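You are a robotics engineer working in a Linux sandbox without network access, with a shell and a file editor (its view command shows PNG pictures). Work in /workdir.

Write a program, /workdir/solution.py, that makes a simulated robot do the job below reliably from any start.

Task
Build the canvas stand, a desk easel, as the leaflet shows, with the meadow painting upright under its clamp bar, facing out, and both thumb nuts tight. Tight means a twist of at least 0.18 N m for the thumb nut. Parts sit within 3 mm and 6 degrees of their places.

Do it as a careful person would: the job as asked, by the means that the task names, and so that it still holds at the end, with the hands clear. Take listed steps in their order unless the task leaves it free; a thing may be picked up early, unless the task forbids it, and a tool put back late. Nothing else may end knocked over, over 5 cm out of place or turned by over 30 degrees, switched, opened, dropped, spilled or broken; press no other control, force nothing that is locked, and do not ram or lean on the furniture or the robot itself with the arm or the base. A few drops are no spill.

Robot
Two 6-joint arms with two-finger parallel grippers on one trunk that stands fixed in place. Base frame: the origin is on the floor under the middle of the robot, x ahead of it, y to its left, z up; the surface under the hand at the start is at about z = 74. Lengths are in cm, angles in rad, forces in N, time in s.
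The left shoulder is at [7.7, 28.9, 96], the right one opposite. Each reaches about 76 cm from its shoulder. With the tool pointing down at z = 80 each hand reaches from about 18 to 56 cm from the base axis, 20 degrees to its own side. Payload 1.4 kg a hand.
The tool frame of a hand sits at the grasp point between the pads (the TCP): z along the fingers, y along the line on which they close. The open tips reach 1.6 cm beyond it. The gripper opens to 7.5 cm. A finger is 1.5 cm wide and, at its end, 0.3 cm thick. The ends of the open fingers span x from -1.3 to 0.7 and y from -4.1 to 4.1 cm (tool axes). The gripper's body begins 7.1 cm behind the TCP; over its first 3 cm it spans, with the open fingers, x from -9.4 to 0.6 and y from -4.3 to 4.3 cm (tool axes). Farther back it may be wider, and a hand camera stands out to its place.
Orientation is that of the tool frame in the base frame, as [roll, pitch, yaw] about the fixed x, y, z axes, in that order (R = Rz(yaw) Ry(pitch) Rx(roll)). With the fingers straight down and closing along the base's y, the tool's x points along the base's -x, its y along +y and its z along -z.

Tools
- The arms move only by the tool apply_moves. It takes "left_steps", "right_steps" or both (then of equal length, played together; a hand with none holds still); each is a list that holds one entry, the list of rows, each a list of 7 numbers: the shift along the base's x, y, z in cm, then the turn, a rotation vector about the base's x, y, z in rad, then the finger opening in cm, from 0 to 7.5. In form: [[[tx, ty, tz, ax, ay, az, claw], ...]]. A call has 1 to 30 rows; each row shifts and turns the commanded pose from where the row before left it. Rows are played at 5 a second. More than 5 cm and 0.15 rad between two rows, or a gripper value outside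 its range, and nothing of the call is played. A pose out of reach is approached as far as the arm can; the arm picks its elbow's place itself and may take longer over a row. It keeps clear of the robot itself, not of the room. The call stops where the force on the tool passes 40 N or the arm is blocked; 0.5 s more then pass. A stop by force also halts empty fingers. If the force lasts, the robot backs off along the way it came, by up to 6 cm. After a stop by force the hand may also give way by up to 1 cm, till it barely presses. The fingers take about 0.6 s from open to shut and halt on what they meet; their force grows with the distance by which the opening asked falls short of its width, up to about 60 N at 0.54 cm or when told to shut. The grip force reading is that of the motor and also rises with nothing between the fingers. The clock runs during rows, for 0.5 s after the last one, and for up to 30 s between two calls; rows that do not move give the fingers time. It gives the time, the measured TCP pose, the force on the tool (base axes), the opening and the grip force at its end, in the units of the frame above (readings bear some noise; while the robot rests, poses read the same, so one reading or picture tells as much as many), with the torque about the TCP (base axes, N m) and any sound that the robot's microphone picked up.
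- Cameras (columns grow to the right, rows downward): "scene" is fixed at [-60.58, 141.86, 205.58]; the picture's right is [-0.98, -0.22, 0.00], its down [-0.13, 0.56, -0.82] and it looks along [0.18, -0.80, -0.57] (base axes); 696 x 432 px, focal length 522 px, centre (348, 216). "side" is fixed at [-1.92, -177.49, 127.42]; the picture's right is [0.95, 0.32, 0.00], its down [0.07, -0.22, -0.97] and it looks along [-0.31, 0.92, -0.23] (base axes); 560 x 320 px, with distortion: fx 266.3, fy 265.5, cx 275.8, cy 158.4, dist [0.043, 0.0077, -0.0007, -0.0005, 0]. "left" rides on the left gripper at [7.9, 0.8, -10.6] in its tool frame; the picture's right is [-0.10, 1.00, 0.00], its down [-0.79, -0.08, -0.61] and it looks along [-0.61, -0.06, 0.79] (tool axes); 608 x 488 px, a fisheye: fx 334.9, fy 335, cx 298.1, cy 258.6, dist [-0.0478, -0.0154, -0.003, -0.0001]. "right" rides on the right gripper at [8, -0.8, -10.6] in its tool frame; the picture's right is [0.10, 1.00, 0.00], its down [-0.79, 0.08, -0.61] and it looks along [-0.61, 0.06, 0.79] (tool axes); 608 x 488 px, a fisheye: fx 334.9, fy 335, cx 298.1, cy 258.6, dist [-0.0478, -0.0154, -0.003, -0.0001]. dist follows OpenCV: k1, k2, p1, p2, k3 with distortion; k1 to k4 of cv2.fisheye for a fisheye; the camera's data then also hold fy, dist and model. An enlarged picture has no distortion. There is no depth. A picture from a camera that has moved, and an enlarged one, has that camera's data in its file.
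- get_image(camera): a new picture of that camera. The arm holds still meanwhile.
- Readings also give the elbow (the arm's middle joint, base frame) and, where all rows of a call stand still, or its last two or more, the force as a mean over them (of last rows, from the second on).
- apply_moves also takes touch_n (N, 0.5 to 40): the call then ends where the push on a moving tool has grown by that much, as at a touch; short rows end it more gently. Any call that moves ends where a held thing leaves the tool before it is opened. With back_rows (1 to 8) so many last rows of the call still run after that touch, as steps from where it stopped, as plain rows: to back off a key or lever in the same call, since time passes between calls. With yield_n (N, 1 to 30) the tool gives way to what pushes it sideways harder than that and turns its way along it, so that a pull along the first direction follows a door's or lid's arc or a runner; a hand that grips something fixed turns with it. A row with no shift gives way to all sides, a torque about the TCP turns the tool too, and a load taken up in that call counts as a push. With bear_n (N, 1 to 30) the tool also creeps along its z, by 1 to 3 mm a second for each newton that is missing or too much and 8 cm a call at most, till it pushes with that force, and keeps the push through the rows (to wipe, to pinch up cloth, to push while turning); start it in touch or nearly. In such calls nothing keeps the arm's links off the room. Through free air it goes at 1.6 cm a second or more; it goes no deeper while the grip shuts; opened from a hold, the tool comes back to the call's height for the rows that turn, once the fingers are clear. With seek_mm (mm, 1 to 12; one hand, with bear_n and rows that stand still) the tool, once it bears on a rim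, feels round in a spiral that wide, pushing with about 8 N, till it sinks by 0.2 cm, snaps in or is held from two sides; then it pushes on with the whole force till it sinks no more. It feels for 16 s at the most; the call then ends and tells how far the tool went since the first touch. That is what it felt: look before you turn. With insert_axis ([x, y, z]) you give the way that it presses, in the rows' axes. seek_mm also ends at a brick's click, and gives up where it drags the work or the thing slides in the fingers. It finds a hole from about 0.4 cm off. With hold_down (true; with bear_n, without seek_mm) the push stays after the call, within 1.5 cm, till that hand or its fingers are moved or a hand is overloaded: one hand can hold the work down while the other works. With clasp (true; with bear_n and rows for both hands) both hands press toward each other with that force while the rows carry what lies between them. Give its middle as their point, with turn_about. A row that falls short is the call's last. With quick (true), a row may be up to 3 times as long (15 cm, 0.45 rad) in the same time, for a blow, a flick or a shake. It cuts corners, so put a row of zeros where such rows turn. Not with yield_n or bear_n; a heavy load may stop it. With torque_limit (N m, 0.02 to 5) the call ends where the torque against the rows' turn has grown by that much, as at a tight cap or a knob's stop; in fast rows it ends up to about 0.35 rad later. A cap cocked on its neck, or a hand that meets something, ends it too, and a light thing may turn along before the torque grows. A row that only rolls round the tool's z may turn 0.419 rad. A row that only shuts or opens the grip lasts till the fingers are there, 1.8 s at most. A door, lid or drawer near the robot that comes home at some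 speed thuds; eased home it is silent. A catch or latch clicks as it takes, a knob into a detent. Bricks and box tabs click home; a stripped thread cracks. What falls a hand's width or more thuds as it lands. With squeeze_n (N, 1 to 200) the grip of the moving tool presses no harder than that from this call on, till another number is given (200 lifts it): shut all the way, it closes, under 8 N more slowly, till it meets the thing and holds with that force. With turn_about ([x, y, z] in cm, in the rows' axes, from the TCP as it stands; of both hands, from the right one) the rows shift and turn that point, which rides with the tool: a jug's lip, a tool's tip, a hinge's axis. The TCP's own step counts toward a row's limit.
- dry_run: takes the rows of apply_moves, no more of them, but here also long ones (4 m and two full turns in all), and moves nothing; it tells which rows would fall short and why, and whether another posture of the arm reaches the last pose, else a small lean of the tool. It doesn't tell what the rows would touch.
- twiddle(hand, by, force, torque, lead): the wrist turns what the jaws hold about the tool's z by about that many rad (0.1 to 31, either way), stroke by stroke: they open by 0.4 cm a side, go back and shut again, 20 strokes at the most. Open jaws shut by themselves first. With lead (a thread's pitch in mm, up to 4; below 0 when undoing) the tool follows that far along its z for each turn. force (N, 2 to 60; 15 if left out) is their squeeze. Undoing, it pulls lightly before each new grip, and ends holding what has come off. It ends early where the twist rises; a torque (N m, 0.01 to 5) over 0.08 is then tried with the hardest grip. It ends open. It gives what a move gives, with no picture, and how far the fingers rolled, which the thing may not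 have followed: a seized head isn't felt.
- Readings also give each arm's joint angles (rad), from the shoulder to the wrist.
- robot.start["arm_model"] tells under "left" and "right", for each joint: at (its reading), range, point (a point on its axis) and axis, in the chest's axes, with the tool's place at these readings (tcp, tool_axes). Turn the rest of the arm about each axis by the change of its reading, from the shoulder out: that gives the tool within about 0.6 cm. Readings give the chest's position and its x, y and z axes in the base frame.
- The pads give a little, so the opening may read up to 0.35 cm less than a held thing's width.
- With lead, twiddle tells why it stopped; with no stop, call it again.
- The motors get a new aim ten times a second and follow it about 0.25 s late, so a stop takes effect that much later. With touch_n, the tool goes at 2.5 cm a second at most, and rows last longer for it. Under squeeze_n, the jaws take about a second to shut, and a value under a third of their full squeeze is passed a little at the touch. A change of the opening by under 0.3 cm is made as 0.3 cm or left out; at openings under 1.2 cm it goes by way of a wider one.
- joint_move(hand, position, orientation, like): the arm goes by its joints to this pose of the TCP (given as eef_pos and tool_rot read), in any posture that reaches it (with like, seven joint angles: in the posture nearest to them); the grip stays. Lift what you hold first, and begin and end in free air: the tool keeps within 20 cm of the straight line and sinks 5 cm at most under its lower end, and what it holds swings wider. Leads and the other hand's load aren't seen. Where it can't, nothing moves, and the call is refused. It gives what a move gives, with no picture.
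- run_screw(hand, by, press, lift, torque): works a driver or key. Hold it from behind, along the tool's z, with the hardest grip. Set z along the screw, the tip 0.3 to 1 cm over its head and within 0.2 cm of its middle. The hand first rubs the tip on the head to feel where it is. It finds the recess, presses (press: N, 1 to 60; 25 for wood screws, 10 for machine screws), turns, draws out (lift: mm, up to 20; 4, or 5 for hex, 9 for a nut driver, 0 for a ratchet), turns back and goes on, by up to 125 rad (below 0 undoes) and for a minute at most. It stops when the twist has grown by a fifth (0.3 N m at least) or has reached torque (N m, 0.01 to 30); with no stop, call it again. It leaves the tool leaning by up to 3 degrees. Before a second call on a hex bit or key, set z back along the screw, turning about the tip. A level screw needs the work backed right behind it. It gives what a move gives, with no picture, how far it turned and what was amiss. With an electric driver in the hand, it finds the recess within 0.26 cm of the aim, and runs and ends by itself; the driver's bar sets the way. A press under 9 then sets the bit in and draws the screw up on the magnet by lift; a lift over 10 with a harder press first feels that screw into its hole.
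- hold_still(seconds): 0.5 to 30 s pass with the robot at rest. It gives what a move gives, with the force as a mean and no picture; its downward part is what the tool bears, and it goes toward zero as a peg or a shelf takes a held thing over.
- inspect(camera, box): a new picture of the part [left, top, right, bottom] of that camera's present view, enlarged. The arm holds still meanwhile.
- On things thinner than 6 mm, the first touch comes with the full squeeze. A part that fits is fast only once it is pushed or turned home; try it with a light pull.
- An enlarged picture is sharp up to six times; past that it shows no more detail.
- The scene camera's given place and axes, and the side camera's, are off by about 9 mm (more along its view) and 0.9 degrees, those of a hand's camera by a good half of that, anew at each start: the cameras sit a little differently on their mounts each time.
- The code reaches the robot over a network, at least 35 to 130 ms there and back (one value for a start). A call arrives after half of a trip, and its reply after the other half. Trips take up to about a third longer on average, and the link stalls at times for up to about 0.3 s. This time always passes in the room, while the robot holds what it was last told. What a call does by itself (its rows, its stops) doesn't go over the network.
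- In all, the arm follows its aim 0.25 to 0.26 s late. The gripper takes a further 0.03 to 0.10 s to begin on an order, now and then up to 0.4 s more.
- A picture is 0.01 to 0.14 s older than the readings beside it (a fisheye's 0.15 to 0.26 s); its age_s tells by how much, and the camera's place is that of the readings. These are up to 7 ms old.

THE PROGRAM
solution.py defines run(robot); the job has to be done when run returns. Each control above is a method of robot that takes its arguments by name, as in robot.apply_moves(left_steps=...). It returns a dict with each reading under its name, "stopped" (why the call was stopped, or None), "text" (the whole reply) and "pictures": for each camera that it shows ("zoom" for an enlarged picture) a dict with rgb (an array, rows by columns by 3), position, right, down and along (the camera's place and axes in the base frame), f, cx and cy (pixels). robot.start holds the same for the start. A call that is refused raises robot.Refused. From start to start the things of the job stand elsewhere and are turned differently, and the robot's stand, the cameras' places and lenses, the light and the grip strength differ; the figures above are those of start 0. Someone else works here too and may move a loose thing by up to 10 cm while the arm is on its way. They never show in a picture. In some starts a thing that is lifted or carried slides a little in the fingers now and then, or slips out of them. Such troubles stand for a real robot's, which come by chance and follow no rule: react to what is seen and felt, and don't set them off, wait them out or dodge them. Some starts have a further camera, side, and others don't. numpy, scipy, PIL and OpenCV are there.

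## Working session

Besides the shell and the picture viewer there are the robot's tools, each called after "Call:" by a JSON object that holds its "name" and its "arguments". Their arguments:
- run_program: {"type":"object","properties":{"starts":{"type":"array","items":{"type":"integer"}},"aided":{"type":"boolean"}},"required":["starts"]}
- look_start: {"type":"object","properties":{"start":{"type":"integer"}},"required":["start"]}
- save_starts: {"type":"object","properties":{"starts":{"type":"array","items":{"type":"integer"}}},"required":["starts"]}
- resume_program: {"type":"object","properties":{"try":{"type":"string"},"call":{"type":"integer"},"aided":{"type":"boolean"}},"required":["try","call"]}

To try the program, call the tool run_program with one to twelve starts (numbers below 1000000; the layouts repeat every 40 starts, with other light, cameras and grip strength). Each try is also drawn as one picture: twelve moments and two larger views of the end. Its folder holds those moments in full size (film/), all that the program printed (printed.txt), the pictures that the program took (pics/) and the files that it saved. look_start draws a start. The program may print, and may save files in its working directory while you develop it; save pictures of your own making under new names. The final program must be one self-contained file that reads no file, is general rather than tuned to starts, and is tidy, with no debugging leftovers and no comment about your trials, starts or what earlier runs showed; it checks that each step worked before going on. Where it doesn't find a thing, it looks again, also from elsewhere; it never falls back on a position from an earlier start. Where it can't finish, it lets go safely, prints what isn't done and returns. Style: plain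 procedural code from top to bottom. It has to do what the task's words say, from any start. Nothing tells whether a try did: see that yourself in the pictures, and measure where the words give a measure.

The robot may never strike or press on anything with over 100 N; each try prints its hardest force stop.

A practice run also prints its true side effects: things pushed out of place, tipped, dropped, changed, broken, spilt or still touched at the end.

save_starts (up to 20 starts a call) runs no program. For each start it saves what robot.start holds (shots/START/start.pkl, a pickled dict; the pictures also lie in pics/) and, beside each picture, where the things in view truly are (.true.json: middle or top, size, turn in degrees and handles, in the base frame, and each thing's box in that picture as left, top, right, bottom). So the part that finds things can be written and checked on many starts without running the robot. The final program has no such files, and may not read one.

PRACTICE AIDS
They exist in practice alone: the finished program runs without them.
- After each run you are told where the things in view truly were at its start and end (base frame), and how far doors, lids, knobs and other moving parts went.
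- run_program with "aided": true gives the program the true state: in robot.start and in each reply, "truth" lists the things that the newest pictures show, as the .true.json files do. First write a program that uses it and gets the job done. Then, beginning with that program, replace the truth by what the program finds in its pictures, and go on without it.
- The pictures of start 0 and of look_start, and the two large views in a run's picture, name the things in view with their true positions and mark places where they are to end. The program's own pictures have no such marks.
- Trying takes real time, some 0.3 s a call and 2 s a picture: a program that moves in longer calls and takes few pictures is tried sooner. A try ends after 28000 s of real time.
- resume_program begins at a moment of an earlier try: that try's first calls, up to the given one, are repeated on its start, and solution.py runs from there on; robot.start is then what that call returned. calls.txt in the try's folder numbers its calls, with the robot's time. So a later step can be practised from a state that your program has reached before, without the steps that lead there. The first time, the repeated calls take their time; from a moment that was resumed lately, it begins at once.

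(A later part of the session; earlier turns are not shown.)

```bash
cd /workdir; awk '{ if (match($0,/^\[ *[0-9]+/)) n=substr($0,2,RLENGTH-1)+0; if (n>=845 && n<=905) print }' runs/023_start15/dbg.txt | grep -v -e CHECKP -e glide -e claw -e ' find ' -e view| cut -c1-260 | sed 's/leaflet=[^ ]* //' | head -60
```

```text
[ 847 1320.5] absorb right  base=0.37/0.24 ledge=0.05/0.23 clamp bar=0.00/0.21 upright 2=0.28/0.24 back rail=0.04/0.21 head rail=0.00/0.20 upright 1=0.46/0.19 nut 1=0.74/0.02 nut 2=0.68/0.14 cup=0.18/0.15 0.6s
[ 848 1322.4] > let_go nut 1 table
[ 851 1325.7] absorb right  base=0.12/0.14 painting=0.74/0.12 ledge=0.17/0.13 clamp bar=0.00/0.12 upright 2=0.83/0.14 back rail=0.18/0.12 head rail=0.00/0.11 upright 1=0.62/0.11 nut 2=0.76/0.09 cup=0.53/0.10 nut 1=0.82/0.05 0.6s
[ 851 1325.7] < let_go nut 1 table  3.5s
[ 851 1325.7] < put_down nut 1  17.9s
[ 851 1325.7] > next_move nut 1
[ 851 1325.7] < next_move nut 1  1.7s
[ 851 1325.7] > take right nut 1
[ 854 1331.6] absorb right  base=0.05/0.15 ledge=0.08/0.14 nut 1=0.83/0.10 nut 2=0.77/0.14 cup=0.65/0.13 0.3s
[ 858 1335.3] absorb right  base=0.08/0.14 nut 1=0.79/0.09 nut 2=0.75/0.10 cup=0.56/0.10 0.2s
[ 863 1340.5] absorb right  base=0.10/0.09 nut 2=0.74/0.08 cup=0.79/0.08 nut 1=0.69/0.04 0.4s
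[ 863 1340.5] < take right nut 1  12.7s
[ 863 1340.5] > next_move nut 1
[ 863 1340.5] < next_move nut 1  0.2s
[ 863 1340.5] > put_down nut 1
[ 865 1344.9] absorb right  base=0.11/0.22 painting=0.20/0.21 ledge=0.30/0.22 upright 2=0.00/0.23 back rail=0.52/0.21 upright 1=0.45/0.19 rest=0.89/0.22 nut 2=0.73/0.16 cup=0.64/0.15 nut 1=0.69/0.01 0.6s
[ 867 1348.2] absorb right  base=0.17/0.09 painting=0.51/0.08 ledge=0.28/0.08 upright 1=0.29/0.07 rest=0.86/0.16 nut 1=0.69/0.01 nut 2=0.73/0.11 cup=0.65/0.09 0.4s
[ 867 1348.2]   discover base [0.18 0.  ] base:(2.8,0.4,0.2)
[ 868 1351.6] > let_go nut 1 table
[ 871 1354.9] absorb right  base=0.11/0.78 painting=0.28/0.80 ledge=0.29/0.80 upright 2=0.03/1.31 back rail=0.38/0.88 upright 1=0.31/0.49 rest=0.90/0.14 nut 2=0.77/0.10 cup=0.64/0.11 nut 1=0.81/0.09 1.1s
[ 871 1354.9]   discover base [0.18 0.  ] base:(2.1,0.4,0.2)
[ 871 1354.9] < let_go nut 1 table  6.0s
[ 871 1354.9] < put_down nut 1  21.1s
[ 871 1354.9] < fetch nut 1 TROUBLE no suitable grip was found for the nut 1
[ 871 1354.9] < present nut 1 TROUBLE no suitable grip was found for the nut 1
[ 871 1354.9] < mount nut 1 TROUBLE no suitable grip was found for the nut 1
[ 871 1354.9] PRINT Setback: no suitable grip was found for the nut 1.
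[ 875 1366.8] absorb left  base=0.30/0.39 painting=0.22/0.31 ledge=0.51/0.35 clamp bar=0.24/0.27 upright 2=0.37/0.29 back rail=0.10/0.29 head rail=0.63/0.25 upright 1=0.09/0.32 nut 1=0.73/0.47 nut 2=0.70/0.51 cup=0.69/0.43 0.4s
[ 875 1366.8]   discover base [0.2 0. ] base:(2.1,0.4,0.2)
[ 878 1375.5] absorb left  base=0.26/0.06 painting=0.40/0.05 ledge=0.53/0.06 clamp bar=0.30/0.05 upright 2=0.14/0.07 back rail=0.21/0.06 head rail=0.60/0.06 upright 1=0.48/0.16 rest=0.71/0.04 nut 1=0.61/0.03 nut 2=0.71/0.03 cup=0.84/0.03 0.5s
[ 878 1375.5]   discover base [0.18 0.  ] base:(2.2,0.3,0.2)
[ 881 1381.8] absorb left  base=0.28/0.16 painting=0.30/0.13 ledge=0.34/0.15 clamp bar=0.37/0.11 upright 2=0.27/0.12 back rail=0.15/0.12 head rail=0.83/0.10 upright 1=0.79/0.11 rest=0.86/0.22 nut 1=0.88/0.20 nut 2=0.90/0.20 cup=0.82/0.18 0.5s
[ 881 1381.8]   discover base [0.17 0.  ] base:(2.2,0.3,0.2)
[ 884 1387.5] absorb left  base=0.24/0.35 painting=0.40/0.30 ledge=0.42/0.33 clamp bar=0.31/0.26 upright 2=0.20/0.31 back rail=0.10/0.28 head rail=0.46/0.25 upright 1=0.53/0.27 rest=0.75/0.43 nut 1=0.85/0.29 nut 2=0.91/0.31 cup=0.72/0.27 0.5s
[ 884 1387.5]   discover base [0.17 0.  ] base:(2.2,0.3,0.2)
[ 887 1392.8] absorb left  base=0.21/0.24 painting=0.45/0.19 ledge=0.34/0.22 clamp bar=0.43/0.15 upright 2=0.20/0.19 back rail=0.12/0.18 head rail=0.73/0.14 upright 1=0.46/0.19 nut 1=0.89/0.26 nut 2=0.79/0.27 cup=0.76/0.24 0.4s
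[ 887 1392.8]   discover base [0.17 0.  ] base:(2.2,0.3,0.2)
[ 890 1399.2] absorb left  base=0.24/0.21 painting=0.20/0.19 ledge=0.28/0.20 clamp bar=0.31/0.18 upright 2=0.13/0.19 back rail=0.07/0.18 head rail=0.60/0.17 upright 1=0.45/0.18 nut 1=0.61/0.18 nut 2=0.00/0.18 cup=0.69/0.17 0.6s
[ 890 1399.2]   discover base [0.17 0.  ] base:(2.2,0.3,0.2)
[ 893 1404.9] absorb left  base=0.19/0.21 painting=0.21/0.19 ledge=0.44/0.20 clamp bar=0.34/0.18 upright 2=0.21/0.19 back rail=0.11/0.18 head rail=0.68/0.17 upright 1=0.41/0.18 nut 1=0.88/0.22 nut 2=0.85/0.23 cup=0.76/0.20 0.4s
[ 893 1404.9]   discover base [0.2 0. ] base:(2.2,0.3,0.2)
[ 896 1412.5] absorb left  base=0.26/0.10 painting=0.19/0.10 ledge=0.45/0.10 clamp bar=0.18/0.10 upright 2=0.04/0.10 back rail=0.13/0.10 head rail=0.17/0.10 upright 1=0.51/0.10 rest=0.66/0.12 nut 1=0.60/0.09 nut 2=0.73/0.10 cup=0.64/0.09 0.5s
[ 896 1412.5]   discover base [0.21 0.  ] base:(2.2,0.3,0.2)
[ 899 1418.0] absorb left  base=0.21/0.29 painting=0.46/0.24 ledge=0.56/0.27 clamp bar=0.36/0.23 upright 2=0.18/0.25 back rail=0.21/0.24 head rail=0.46/0.23 upright 1=0.34/0.25 rest=0.76/0.42 cup=0.35/0.28 0.4s
[ 899 1418.0]   discover base [0.17 0.  ] base:(2.2,0.3,0.2)
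[ 902 1426.7] absorb left  base=0.23/0.21 painting=0.40/0.16 ledge=0.53/0.19 clamp bar=0.35/0.13 upright 2=0.13/0.15 back rail=0.21/0.16 head rail=0.45/0.12 upright 1=0.46/0.18 rest=0.62/0.34 cup=0.73/0.28 0.4s
[ 902 1426.7]   discover base [0.2 0. ] base:(2.2,0.3,0.2)
[ 905 1436.5] absorb left  base=0.23/0.14 painting=0.48/0.15 ledge=0.40/0.13 clamp bar=0.38/0.13 upright 2=0.15/0.13 back rail=0.18/0.13 head rail=0.72/0.12 upright 1=0.49/0.13 rest=0.79/0.22 nut 1=0.88/0.14 nut 2=0.90/0.15 cup=0.93/0.12 0.5s
[ 905 1436.5]   discover base [0.16 0.  ] base:(2.2,0.3,0.2)
```

```bash
cd /workdir; wc -l src/*.py; cat src/1_geometry.py src/2_shapes.py src/3_arms.py
```

```text
   126 src/1_geometry.py
   199 src/2_shapes.py
    74 src/3_arms.py
   133 src/4_estimate.py
   367 src/5_vision.py
   130 src/6_planning.py
   207 src/6b_grips.py
   127 src/7_motion.py
   464 src/8_steps.py
   191 src/8b_mount.py
    83 src/8c_screw.py
    74 src/9_main.py
  2175 total
"""Build the canvas stand with the meadow painting in it.

The hand cameras find the parts by fitting their shapes to the pictures; the same fits calibrate
both arms.  A small planner picks arms, grasps and paths.  Every step is checked by sight or feel.
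Lengths are in cm, angles in rad, forces in N; poses are 4 x 4 matrices and may come in stacks.
"""
from contextlib import suppress
from types import SimpleNamespace

import cv2
import numpy as np
from scipy.spatial.transform import Rotation

PI = np.pi
EYE = np.eye(4)
HANDS = ("left", "right")
OTHER = {"left": "right", "right": "left"}
SIDE = {"left": 1, "right": -1}
TABLE_Z = 74.0

S = SimpleNamespace()  # everything the program knows; filled by begin()


class Trouble(Exception):
    """A step did not work out; the text says what went wrong."""


# ------------------------------------------------------------------------------------ geometry

def length(v):
    return np.sqrt((np.asarray(v) ** 2).sum(-1))


def unit(v):
    return np.asarray(v) / (length(v)[..., None] + 1e-12)


def dot(a, b):
    return (a * b).sum(-1)


def skew(v):
    return np.cross(np.eye(3), np.asarray(v)[..., None, :])


def nudge(step):
    """Pose from six numbers: a rotation vector and a shift."""
    step = np.asarray(step, float)
    angle = length(step[..., :3])[..., None, None]
    K = skew(unit(step[..., :3]))
    T = np.zeros(step.shape[:-1] + (4, 4))
    T[..., :3, :3] = np.eye(3) + np.sin(angle) * K + (1 - np.cos(angle)) * (K @ K)
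    T[..., :3, 3] = step[..., 3:]
    T[..., 3, 3] = 1
    return T


def step_of(T):
    """The six numbers that nudge() turns into this pose."""
    turn = Rotation.from_matrix(T[..., :3, :3].reshape(-1, 3, 3)).as_rotvec()
    return np.concatenate([turn.reshape(T.shape[:-2] + (3,)), T[..., :3, 3]], -1)


def at(x=0.0, y=0.0, z=0.0):
    place = np.stack(np.broadcast_arrays(x, y, z), -1)
    T = np.tile(EYE, place.shape[:-1] + (1, 1))
    T[..., :3, 3] = place
    return T


def turn(axis, angle):
    """Rotation about the x, y or z axis (0, 1 or 2)."""
    i, j = (axis + 1) % 3, (axis + 2) % 3
    T = np.tile(EYE, np.shape(angle) + (1, 1))
    T[..., i, i] = T[..., j, j] = np.cos(angle)
    T[..., j, i] = np.sin(angle)
    T[..., i, j] = -T[..., j, i]
    return T


def inv(T):
    out = np.array(T)
    out[..., :3, :3] = np.swapaxes(T[..., :3, :3], -1, -2)
    out[..., :3, 3] = -(out[..., :3, :3] @ T[..., :3, 3:])[..., 0]
    return out


def rotated(T, vectors):
    return vectors @ np.swapaxes(T[..., :3, :3], -1, -2)


def placed(T, points):
    return rotated(T, points) + T[..., None, :3, 3]


def adjoint(T):
    """Carries a small step from the axes of T to the axes that T is given in."""
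    R = T[:3, :3]
    return np.block([[R, np.zeros((3, 3))], [skew(T[:3, 3]) @ R, R]])


def aimed(place, z, x):
    """Pose whose z points along z, with its x as near to x as can be."""
    place, z, x = np.broadcast_arrays(place, unit(z), x)
    x = unit(x - z * dot(x, z)[..., None])
    T = np.tile(EYE, z.shape[:-1] + (1, 1))
    T[..., :3, :] = np.stack([x, np.cross(z, x), z, place], -1)
    return T


def between(A, B, share):
    """Poses on the straight way from A to B."""
    return A @ nudge(np.multiply.outer(share, step_of(inv(A) @ B)))


def apart(A, B):
    """Distance and angle between poses."""
    step = step_of(inv(A) @ B)
    return length(step[..., 3:]), length(step[..., :3])


def grid(*ranges):
    """Every combination of the values, as one flat array for each range."""
    return [a.ravel() for a in np.meshgrid(*ranges, indexing="ij")]


# ------------------------------------------------------------------------------------ the things

# Colours as (brightness, red over green, green over blue) in logarithms, relative to the table.
COLOURS = {
    "table": ((-0.15, 0.02, 0.03), (0.35, 0.06, 0.08)),
    "wood": ((0.10, 0.22, 0.41), (0.42, 0.065, 0.11)),
    "walnut": ((-0.62, 0.42, 0.33), (0.42, 0.10, 0.14)),
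    "green": ((-0.35, -0.22, 0.25), (0.45, 0.08, 0.10)),
    "brass": ((-0.20, 0.26, 0.92), (0.55, 0.10, 0.21)),
    "meadow": ((-0.30, -0.17, 0.76), (0.45, 0.12, 0.23)),
    "sky": ((0.00, -0.20, -0.15), (0.40, 0.09, 0.09)),
    "paper": ((0.60, 0.04, 0.08), (0.25, 0.06, 0.08)),
    "dark": ((-1.30, 0.00, 0.00), (0.35, 0.10, 0.12)),
}
CLASSES = list(COLOURS) + ["pale", None]
ZERO = np.zeros(3)
X, Y, Z = np.eye(3)


def line(a, b, out, face, other=ZERO, radius=0.0, colour=None, gap=0.9):
    """Samples along an edge: centre, tangent, outward, the two face normals, radius, colour."""
    a, b = np.array(a, float), np.array(b, float)
    count = int(np.clip(length(b - a) / gap + 1, 2, 16))
    rim = min(0.25, 0.25 * length(b - a)) * unit(b - a)
    return [np.r_[p, unit(b - a), out, face, other, radius, CLASSES.index(colour)]
            for p in np.linspace(a + rim, b - rim, count)]


def circle(centre, radius, face, outward, colour, round_off=0.0, count=20):
    """Samples round the outer (outward 1) or the inner (outward -1) rim of a flat face."""
    rows = []
    for a in np.arange(count) * 2 * PI / count:
        ray = np.array([np.cos(a), np.sin(a), 0])
        wall = ray if outward > 0 and not round_off else ZERO
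        rows.append(np.r_[centre + radius * ray, np.cross(Z, ray), outward * ray, face, wall, round_off,
                          CLASSES.index(colour)])
    return rows


def moved(rows, T):
    rows = np.array(rows)
    vectors = rotated(T, rows[:, 3:15].reshape(-1, 3)).reshape(-1, 12)
    return list(np.hstack([placed(T, rows[:, :3]), vectors, rows[:, 15:]]))


def box(T, size, colour, bevel=0.03):
    half, rows = np.array(size) / 2, []
    for k, a, b in zip(*grid(range(3), (-1, 1), (-1, 1))):
        along, face, other = np.eye(3)[k], a * np.eye(3)[k - 1], b * np.eye(3)[k - 2]
        mid = (face + other) * (half - bevel)
        rows += line(mid - along * half, mid + along * half, unit(face + other), face, other, bevel, colour)
    return SimpleNamespace(pose=T, half=half, corner=0.0, rows=moved(rows, T))


def drum(low, high, radius, colour):
    rows = circle(high * Z, radius, Z, 1, colour) + circle(low * Z, radius, -Z, 1, colour)
    if radius < 0.5:
        rows = []
    for face, other in ((X, Y), (Y, -X), (-X, -Y), (-Y, X)):
        rows += line(low * Z, high * Z, unit(face + other), face, other, radius, colour, 0.5)
    half = np.array([radius, radius, (high - low) / 2])
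    return SimpleNamespace(pose=at(z=(low + high) / 2), half=half, corner=radius, rows=rows)


def square_hole(T, wide, deep, colour, face=Z):
    rows = []
    for out, along in ((X, Y), (-X, Y), (Y, X), (-Y, X)):
        half = np.array([wide, deep, 0]) / 2
        rows += line((-out - along) * half, (-out + along) * half, out, face, colour=colour, gap=0.5)
    return moved(rows, T)


def depth_to(poses, half, corner, points):
    """Signed distance of points (..., n, 3) from each of k solids, as (..., k, n)."""
    local = np.abs(placed(inv(poses), points[..., None, :, :])) - half[:, None]
    a, b = local[..., 0] + corner[:, None], local[..., 1] + corner[:, None]
    flat = np.hypot(np.maximum(a, 0), np.maximum(b, 0)) + np.minimum(np.maximum(a, b), 0) - corner[:, None]
    tall = local[..., 2]
    return np.hypot(np.maximum(flat, 0), np.maximum(tall, 0)) + np.minimum(np.maximum(flat, tall), 0)


def shape(solids, marks=(), lies=(EYE,), twins=(EYE,), flip=None):
    """A rigid thing.  lies: the ways it can rest on the table, the usual one first;
    twins: the turns that leave it unchanged; flip: a turn that leaves it looking much the same."""
    form = SimpleNamespace(poses=np.array([s.pose for s in solids]), half=np.array([s.half for s in solids]),
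                           corner=np.array([s.corner for s in solids]), twins=np.array(twins), flip=flip)
    rows = np.array([row for s in solids for row in s.rows])
    tips = rows[:, :3] + rows[:, 15:16] * unit(rows[:, 9:12] + rows[:, 12:15])
    form.skin = tips
    for k in (9, 12):
        beyond = tips + 0.2 * rows[:, k:k + 3] - 0.1 * rows[:, 21 - k:24 - k]
        keep = depth_to(form.poses, form.half, form.corner, beyond).min(0) > 0
        rows, tips = rows[keep], tips[keep]
    rows = np.vstack([rows, *marks])
    form.centre, form.tangent, form.out, form.face, form.other = rows[:, :15].reshape(-1, 5, 3).swapaxes(0, 1)
    form.radius, form.colour = rows[:, 15], rows[:, 16].astype(int)
    form.middle = (form.skin.min(0) + form.skin.max(0)) / 2
    form.reach = length(form.skin - form.middle).max()
    form.lies = []
    for way in lies:
        middle = rotated(way, form.middle)
        form.lies.append(at(-middle[0], -middle[1], TABLE_Z - rotated(way, form.skin)[:, 2].min()) @ way)
    return form


def bar(size, offset, hole, colour, extra=(), **traits):
    """A cross bar; its origin is on the underside, midway between the two holes."""
    marks = []
    for x, (z, face) in ((x, top) for x in (-6, 6) for top in ((size[2], Z), (0, -Z))):
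        if len(hole) == 2:
            marks += square_hole(at(x, 0, z), *hole, colour, face)
        else:
            marks += circle(np.array([x, 0, z]), hole[0] / 2, face, -1, colour, count=10)
    return shape([box(at(0, offset, size[2] / 2), size, colour), *extra], marks, **traits)


LEAN = np.radians(10)
RISE = at(0, 2.7, 6.2) @ turn(0, -LEAN)  # midway between the socket mouths, z along the uprights
RING = at(7.5, -5.68, 2.0)
REST_FLOOR = 0.8  # the painting stands this high in its rest
HALF_TURN = turn(2, PI)
ROLLS = turn(0, np.array([0, PI, PI / 2, -PI / 2]))
SPINS = turn(2, np.arange(24) * PI / 12)
LEAFLET_SHEET = at(0, -9.5, 0.2) @ turn(0, -PI / 6)


def finger_outline():
    """The edges of the open fingers that the hand's own camera sees against the table."""
    outer = ((0.54, 0.37, 1.35), (0.56, 0.62, -0.1), (0.58, 0.78, -1.15), (0.6, 1.33, -2.55), (0.63, 2.26, -4.85))
    inner = ((-1.17, 0.07, 1.1), (-1.5, 0.02, 0.45), (-2.85, 0.08, -1.2), (-4.2, 0.18, -2.6))
    rows = []
    for side in (-1, 1):
        for corners, out in ((outer, side * Y), (inner, -side * Y)):
            corners = (np.array(corners) + 3.75 * Y) * (1, side, 1)
            for a, b in zip(corners, corners[1:]):
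                rows += line(a, b, out, X, colour="dark", gap=0.3)
        rows += line((0.52, 3.8 * side, 1.5), (0.52, 4.05 * side, 1.5), Z, X, colour="dark")
    return rows


def all_shapes():
    sockets = [box(RISE @ at(x, 0, -2.3), (3.6, 2.7, 4.6), "wood", 0.08) for x in (-6, 6)]
    mouths = square_hole(RISE @ at(-6), 2.08, 1.28, "wood") + square_hole(RISE @ at(6), 2.08, 1.28, "wood")
    ring = [row for way in (1, -1) for row in circle(RING[:3, 3] + 0.3 * Z, 2.25, Z, way, "brass", 0.25)]
    # A long outward vector marks a soft border: it is judged by its colours and not fitted as an edge.
    scenery = (line((-8, -0.8, 7.3), (8, -0.8, 7.3), 5 * Z, -Y, colour="meadow", gap=1.5)
               + line((-8, -0.8, 13), (3, -0.8, 13), 4 * Z, -Y, colour="sky", gap=1.5)
               + line((-9, -0.8, 1), (-9, -0.8, 6), -1.5 * X, -Y, colour="meadow", gap=0.6)
               + line((9, -0.8, 1), (9, -0.8, 6), 1.5 * X, -Y, colour="meadow", gap=0.6))
    return {
        "base": shape([box(at(z=1), (22, 17, 2), "wood", 0.15), *sockets], mouths + ring, flip=HALF_TURN),
        "upright": shape([box(at(z=6), (2, 1.2, 12), "wood", 0.08), box(at(z=16.35), (1.4, 1.2, 8.7), "wood", 0.08),
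                          drum(20.7, 23.1, 0.3, None)], lies=[turn(0, -PI / 2), turn(1, PI / 2)],
                         twins=(EYE, HALF_TURN), flip=at(z=20.7) @ turn(0, PI)),
        "ledge": bar((20, 5.2, 1.4), -1.3, (2.08, 1.28), "walnut", lies=ROLLS, flip=at(y=-2.6) @ HALF_TURN,
                     extra=[box(at(0, -3.58, 1.75), (20, 0.64, 0.7), "walnut", 0.1)]),
        "back rail": bar((15.6, 2.7, 1.8), 0, (1.48, 1.28), "wood", lies=ROLLS[[0, 2]],
                         twins=(EYE, HALF_TURN)),
        "clamp bar": bar((15.6, 5.1, 2.0), -1.2, (1.48, 1.28), "green", lies=ROLLS, flip=at(y=-2.4) @ HALF_TURN),
        "head rail": bar((15.6, 2.4, 1.2), 0, (0.8,), "walnut", lies=ROLLS[[0, 2]], twins=(EYE, HALF_TURN)),
        "nut": shape([drum(0.4, 1.4, 1.3, "brass"), drum(0, 0.4, 0.8, "brass")],
                     circle(1.4 * Z, 0.33, Z, -1, None, count=8) + circle(ZERO, 0.33, -Z, -1, None, count=8),
                     lies=ROLLS[:3], twins=SPINS),
        "cup": shape([drum(0, 4.2, 1.85, "pale")], circle(4.2 * Z, 1.52, Z, -1, "pale"), lies=ROLLS[:3], twins=SPINS),
        "painting": shape([box(at(z=6.5), (18, 1.6, 13), None, 0.05)], scenery, lies=ROLLS[[0, 3, 2]]),
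        "rest": shape([box(at(z=0.4), (12, 6, 0.8), "wood", 0.12)]
                      + [box(at(0, y, 1.8), (11, 1.0, 2), "wood", 0.12) for y in (-1.4, 1.4)]),
        "fingers": shape([box(at(-4.4, 0, -8.1), (10, 10, 2), None)], finger_outline()),
        "leaflet": shape([box(LEAFLET_SHEET @ at(0, 0.2, 15.05), (42, 0.4, 30.1), "paper")]),
    }


SHAPES = all_shapes()
KINDS = {"leaflet": "leaflet", "base": "base", "painting": "painting", "rest": "rest", "ledge": "ledge",
         "clamp bar": "clamp bar", "upright 1": "upright", "upright 2": "upright", "back rail": "back rail",
         "head rail": "head rail", "cup": "cup", "nut 1": "nut", "nut 2": "nut"}
UPRIGHTS = ("upright 1", "upright 2")
BARS = ("ledge", "back rail", "clamp bar", "head rail")
NUTS = ("nut 1", "nut 2")

SOCKET_DEPTH = 3.6
SHOULDER, NECK, STUD = np.array([12, 20.7, 23.1]) - SOCKET_DEPTH  # the steps of an upright, over its socket
PIVOT = at(z=-SOCKET_DEPTH / 2)
LEANING = RISE @ PIVOT @ turn(0, -0.033) @ inv(PIVOT)  # the uprights sink back as far as their sockets allow
# Where each part ends up on the base, and the heights over that place at which it meets a closer fit.
SEATS = {
    "upright 1": (RISE @ at(-6, 0, -SOCKET_DEPTH), [SOCKET_DEPTH]),
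    "upright 2": (RISE @ at(6, 0, -SOCKET_DEPTH), [SOCKET_DEPTH]),
    "ledge": (RISE, [STUD, NECK, SHOULDER]),
    "back rail": (LEANING @ at(z=SHOULDER), [STUD - SHOULDER, NECK - SHOULDER]),
    "painting": (RISE @ at(0, -2.2, 1.4), [0.7]),
    "clamp bar": (LEANING @ at(z=13.7), [STUD - 13.7, NECK - 13.7]),
    "head rail": (LEANING @ at(z=NECK), [STUD - NECK]),
    "nut 1": (LEANING @ at(-6, 0, NECK + 1.2), [STUD - NECK - 1.2]),
    "nut 2": (LEANING @ at(6, 0, NECK + 1.2), [STUD - NECK - 1.2]),
    "cup": (RING, [0.6]),
}


# ------------------------------------------------------------------------------------ the arms

JOINT_AXES = (2, 1, 1, 1, 2, 0)
LINKS = (EYE, at(2, 0, 0), at(0, 0, 26.4) @ turn(1, -PI / 2), at(24.5, 0, 6), at(7.4, 0, 0), EYE)
FLANGE = at(16.63, 0, -4.4) @ turn(1, PI / 2)
UPPER_ARM, FOREARM, ELBOW_BEND = 26.4, np.hypot(24.5, 6), np.arctan2(6, 24.5)
JOINT_LOW = np.array([-2.0, -1.536, 0.035, -1.536, -1.536, -2.059])
JOINT_HIGH = np.array([2.0, 2.059, 3.054, 1.536, 1.536, 2.059])


def arm_frames(root, joints):
    """The frames of the six joints and of the tool."""
    frames, T = [], root
    for k, axis in enumerate(JOINT_AXES):
        T = T @ LINKS[k] @ turn(axis, joints[..., k])
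        frames.append(T)
    return frames + [T @ FLANGE]


def arm_joints(root, T):
    """Joint angles for tool poses, and how far the wrist stays short of a stretched arm."""
    T = inv(root) @ T @ inv(FLANGE)
    wrist = T[..., :3, 3]
    yaw = np.arctan2(wrist[..., 1], wrist[..., 0])
    A = turn(2, -yaw) @ T
    pitch = np.arctan2(-A[..., 2, 0], A[..., 0, 0])
    out = A[..., 0, 3] - 2 - 7.4 * np.cos(pitch)
    up = wrist[..., 2] + 7.4 * np.sin(pitch)
    span = np.hypot(out, up)
    bend = np.arccos(np.clip((span ** 2 - UPPER_ARM ** 2 - FOREARM ** 2) / (2 * UPPER_ARM * FOREARM), -1, 1))
    shoulder = np.arctan2(out, up) - np.arctan2(FOREARM * np.sin(bend), UPPER_ARM + FOREARM * np.cos(bend))
    elbow = bend + ELBOW_BEND
    joints = [yaw, shoulder, elbow, pitch - shoulder - elbow + PI / 2,
              np.arcsin(np.clip(A[..., 1, 0], -1, 1)), np.arctan2(-A[..., 1, 2], A[..., 1, 1])]
    return np.stack(joints, -1), UPPER_ARM + FOREARM - span


def read_joints(reply, hand):
    q, s = reply[hand + "_joint angles"], -SIDE[hand]
    return np.array([s * q[0], q[1], q[3], q[4], s * (PI / 2 - q[5]), s * q[6]])


def hand_balls():
    """Balls (centre, radius, finger side) that fill the gripper, in the tool's axes."""
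    balls = []
    for z, back, radius in ((1.42, -1.2, 0.17), (0.6, -1.6, 0.24), (-0.3, -2.2, 0.33), (-1.3, -3.1, 0.45),
                            (-2.5, -4.2, 0.63), (-3.7, -5.4, 0.85), (-5.0, -6.7, 1.1), (-6.2, -8.0, 1.25)):
        for x, side in zip(*grid(np.linspace(back + radius, 0.6 - radius, 3 if z > 0 else 4), (-1, 1))):
            balls.append((x, side * radius, z, radius, side))
    balls += [(x, y, -8.2, 1.3, 0) for x, y in zip(*grid(np.linspace(-8.2, -0.6, 4), np.linspace(-4, 4, 4)))]
    balls += [(-4.4, 0, z, 3.2, 0) for z in (-11.5, -15)]
    balls += [(x, 0, -12, 0.7, 0) for x in (0, 1.5, 3, 4.5, 6)] + [(8.4, 0, -11.3, 1.9, 0)]
    return np.array(balls)


HAND_BALLS = hand_balls()
PAD = np.array([-0.35, 0, 0.9])  # the middle of the pads' tips
ARM_BALLS = ((1, 0, 0, 4.5), (1, 0, 7, 3.8), (1, 0, 13, 3.8), (1, 0, 20, 3.8), (2, 0, 0, 4.5), (2, 4, 6, 3.8),
             (2, 9, 6, 3.3), (2, 14, 6, 3.3), (2, 19, 6, 3.3), (3, 0, 0, 4.0), (3, 4, 4, 3.5), (4, 0, 0, 3.3),
             (4, 0, 4.5, 3.3), (4, 0, 8, 3.3))  # joint, x, z, radius
BALL_RADII = np.r_[HAND_BALLS[:, 3], [ball[3] for ball in ARM_BALLS]]


def gripper_points(opening):
    return HAND_BALLS[:, :3] + np.multiply.outer(np.asarray(opening) / 2, HAND_BALLS[:, 4:] * Y)


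def ball_centres(hand, joints, opening):
    """Where the balls of a whole arm are at these true joint angles."""
    frames = arm_frames(true_root(hand), joints)
    links = [placed(frames[k], np.array([[x, 0, z]], float)) for k, x, z, _ in ARM_BALLS]
    return np.concatenate([placed(frames[-1], gripper_points(opening))] + links, -2)
```

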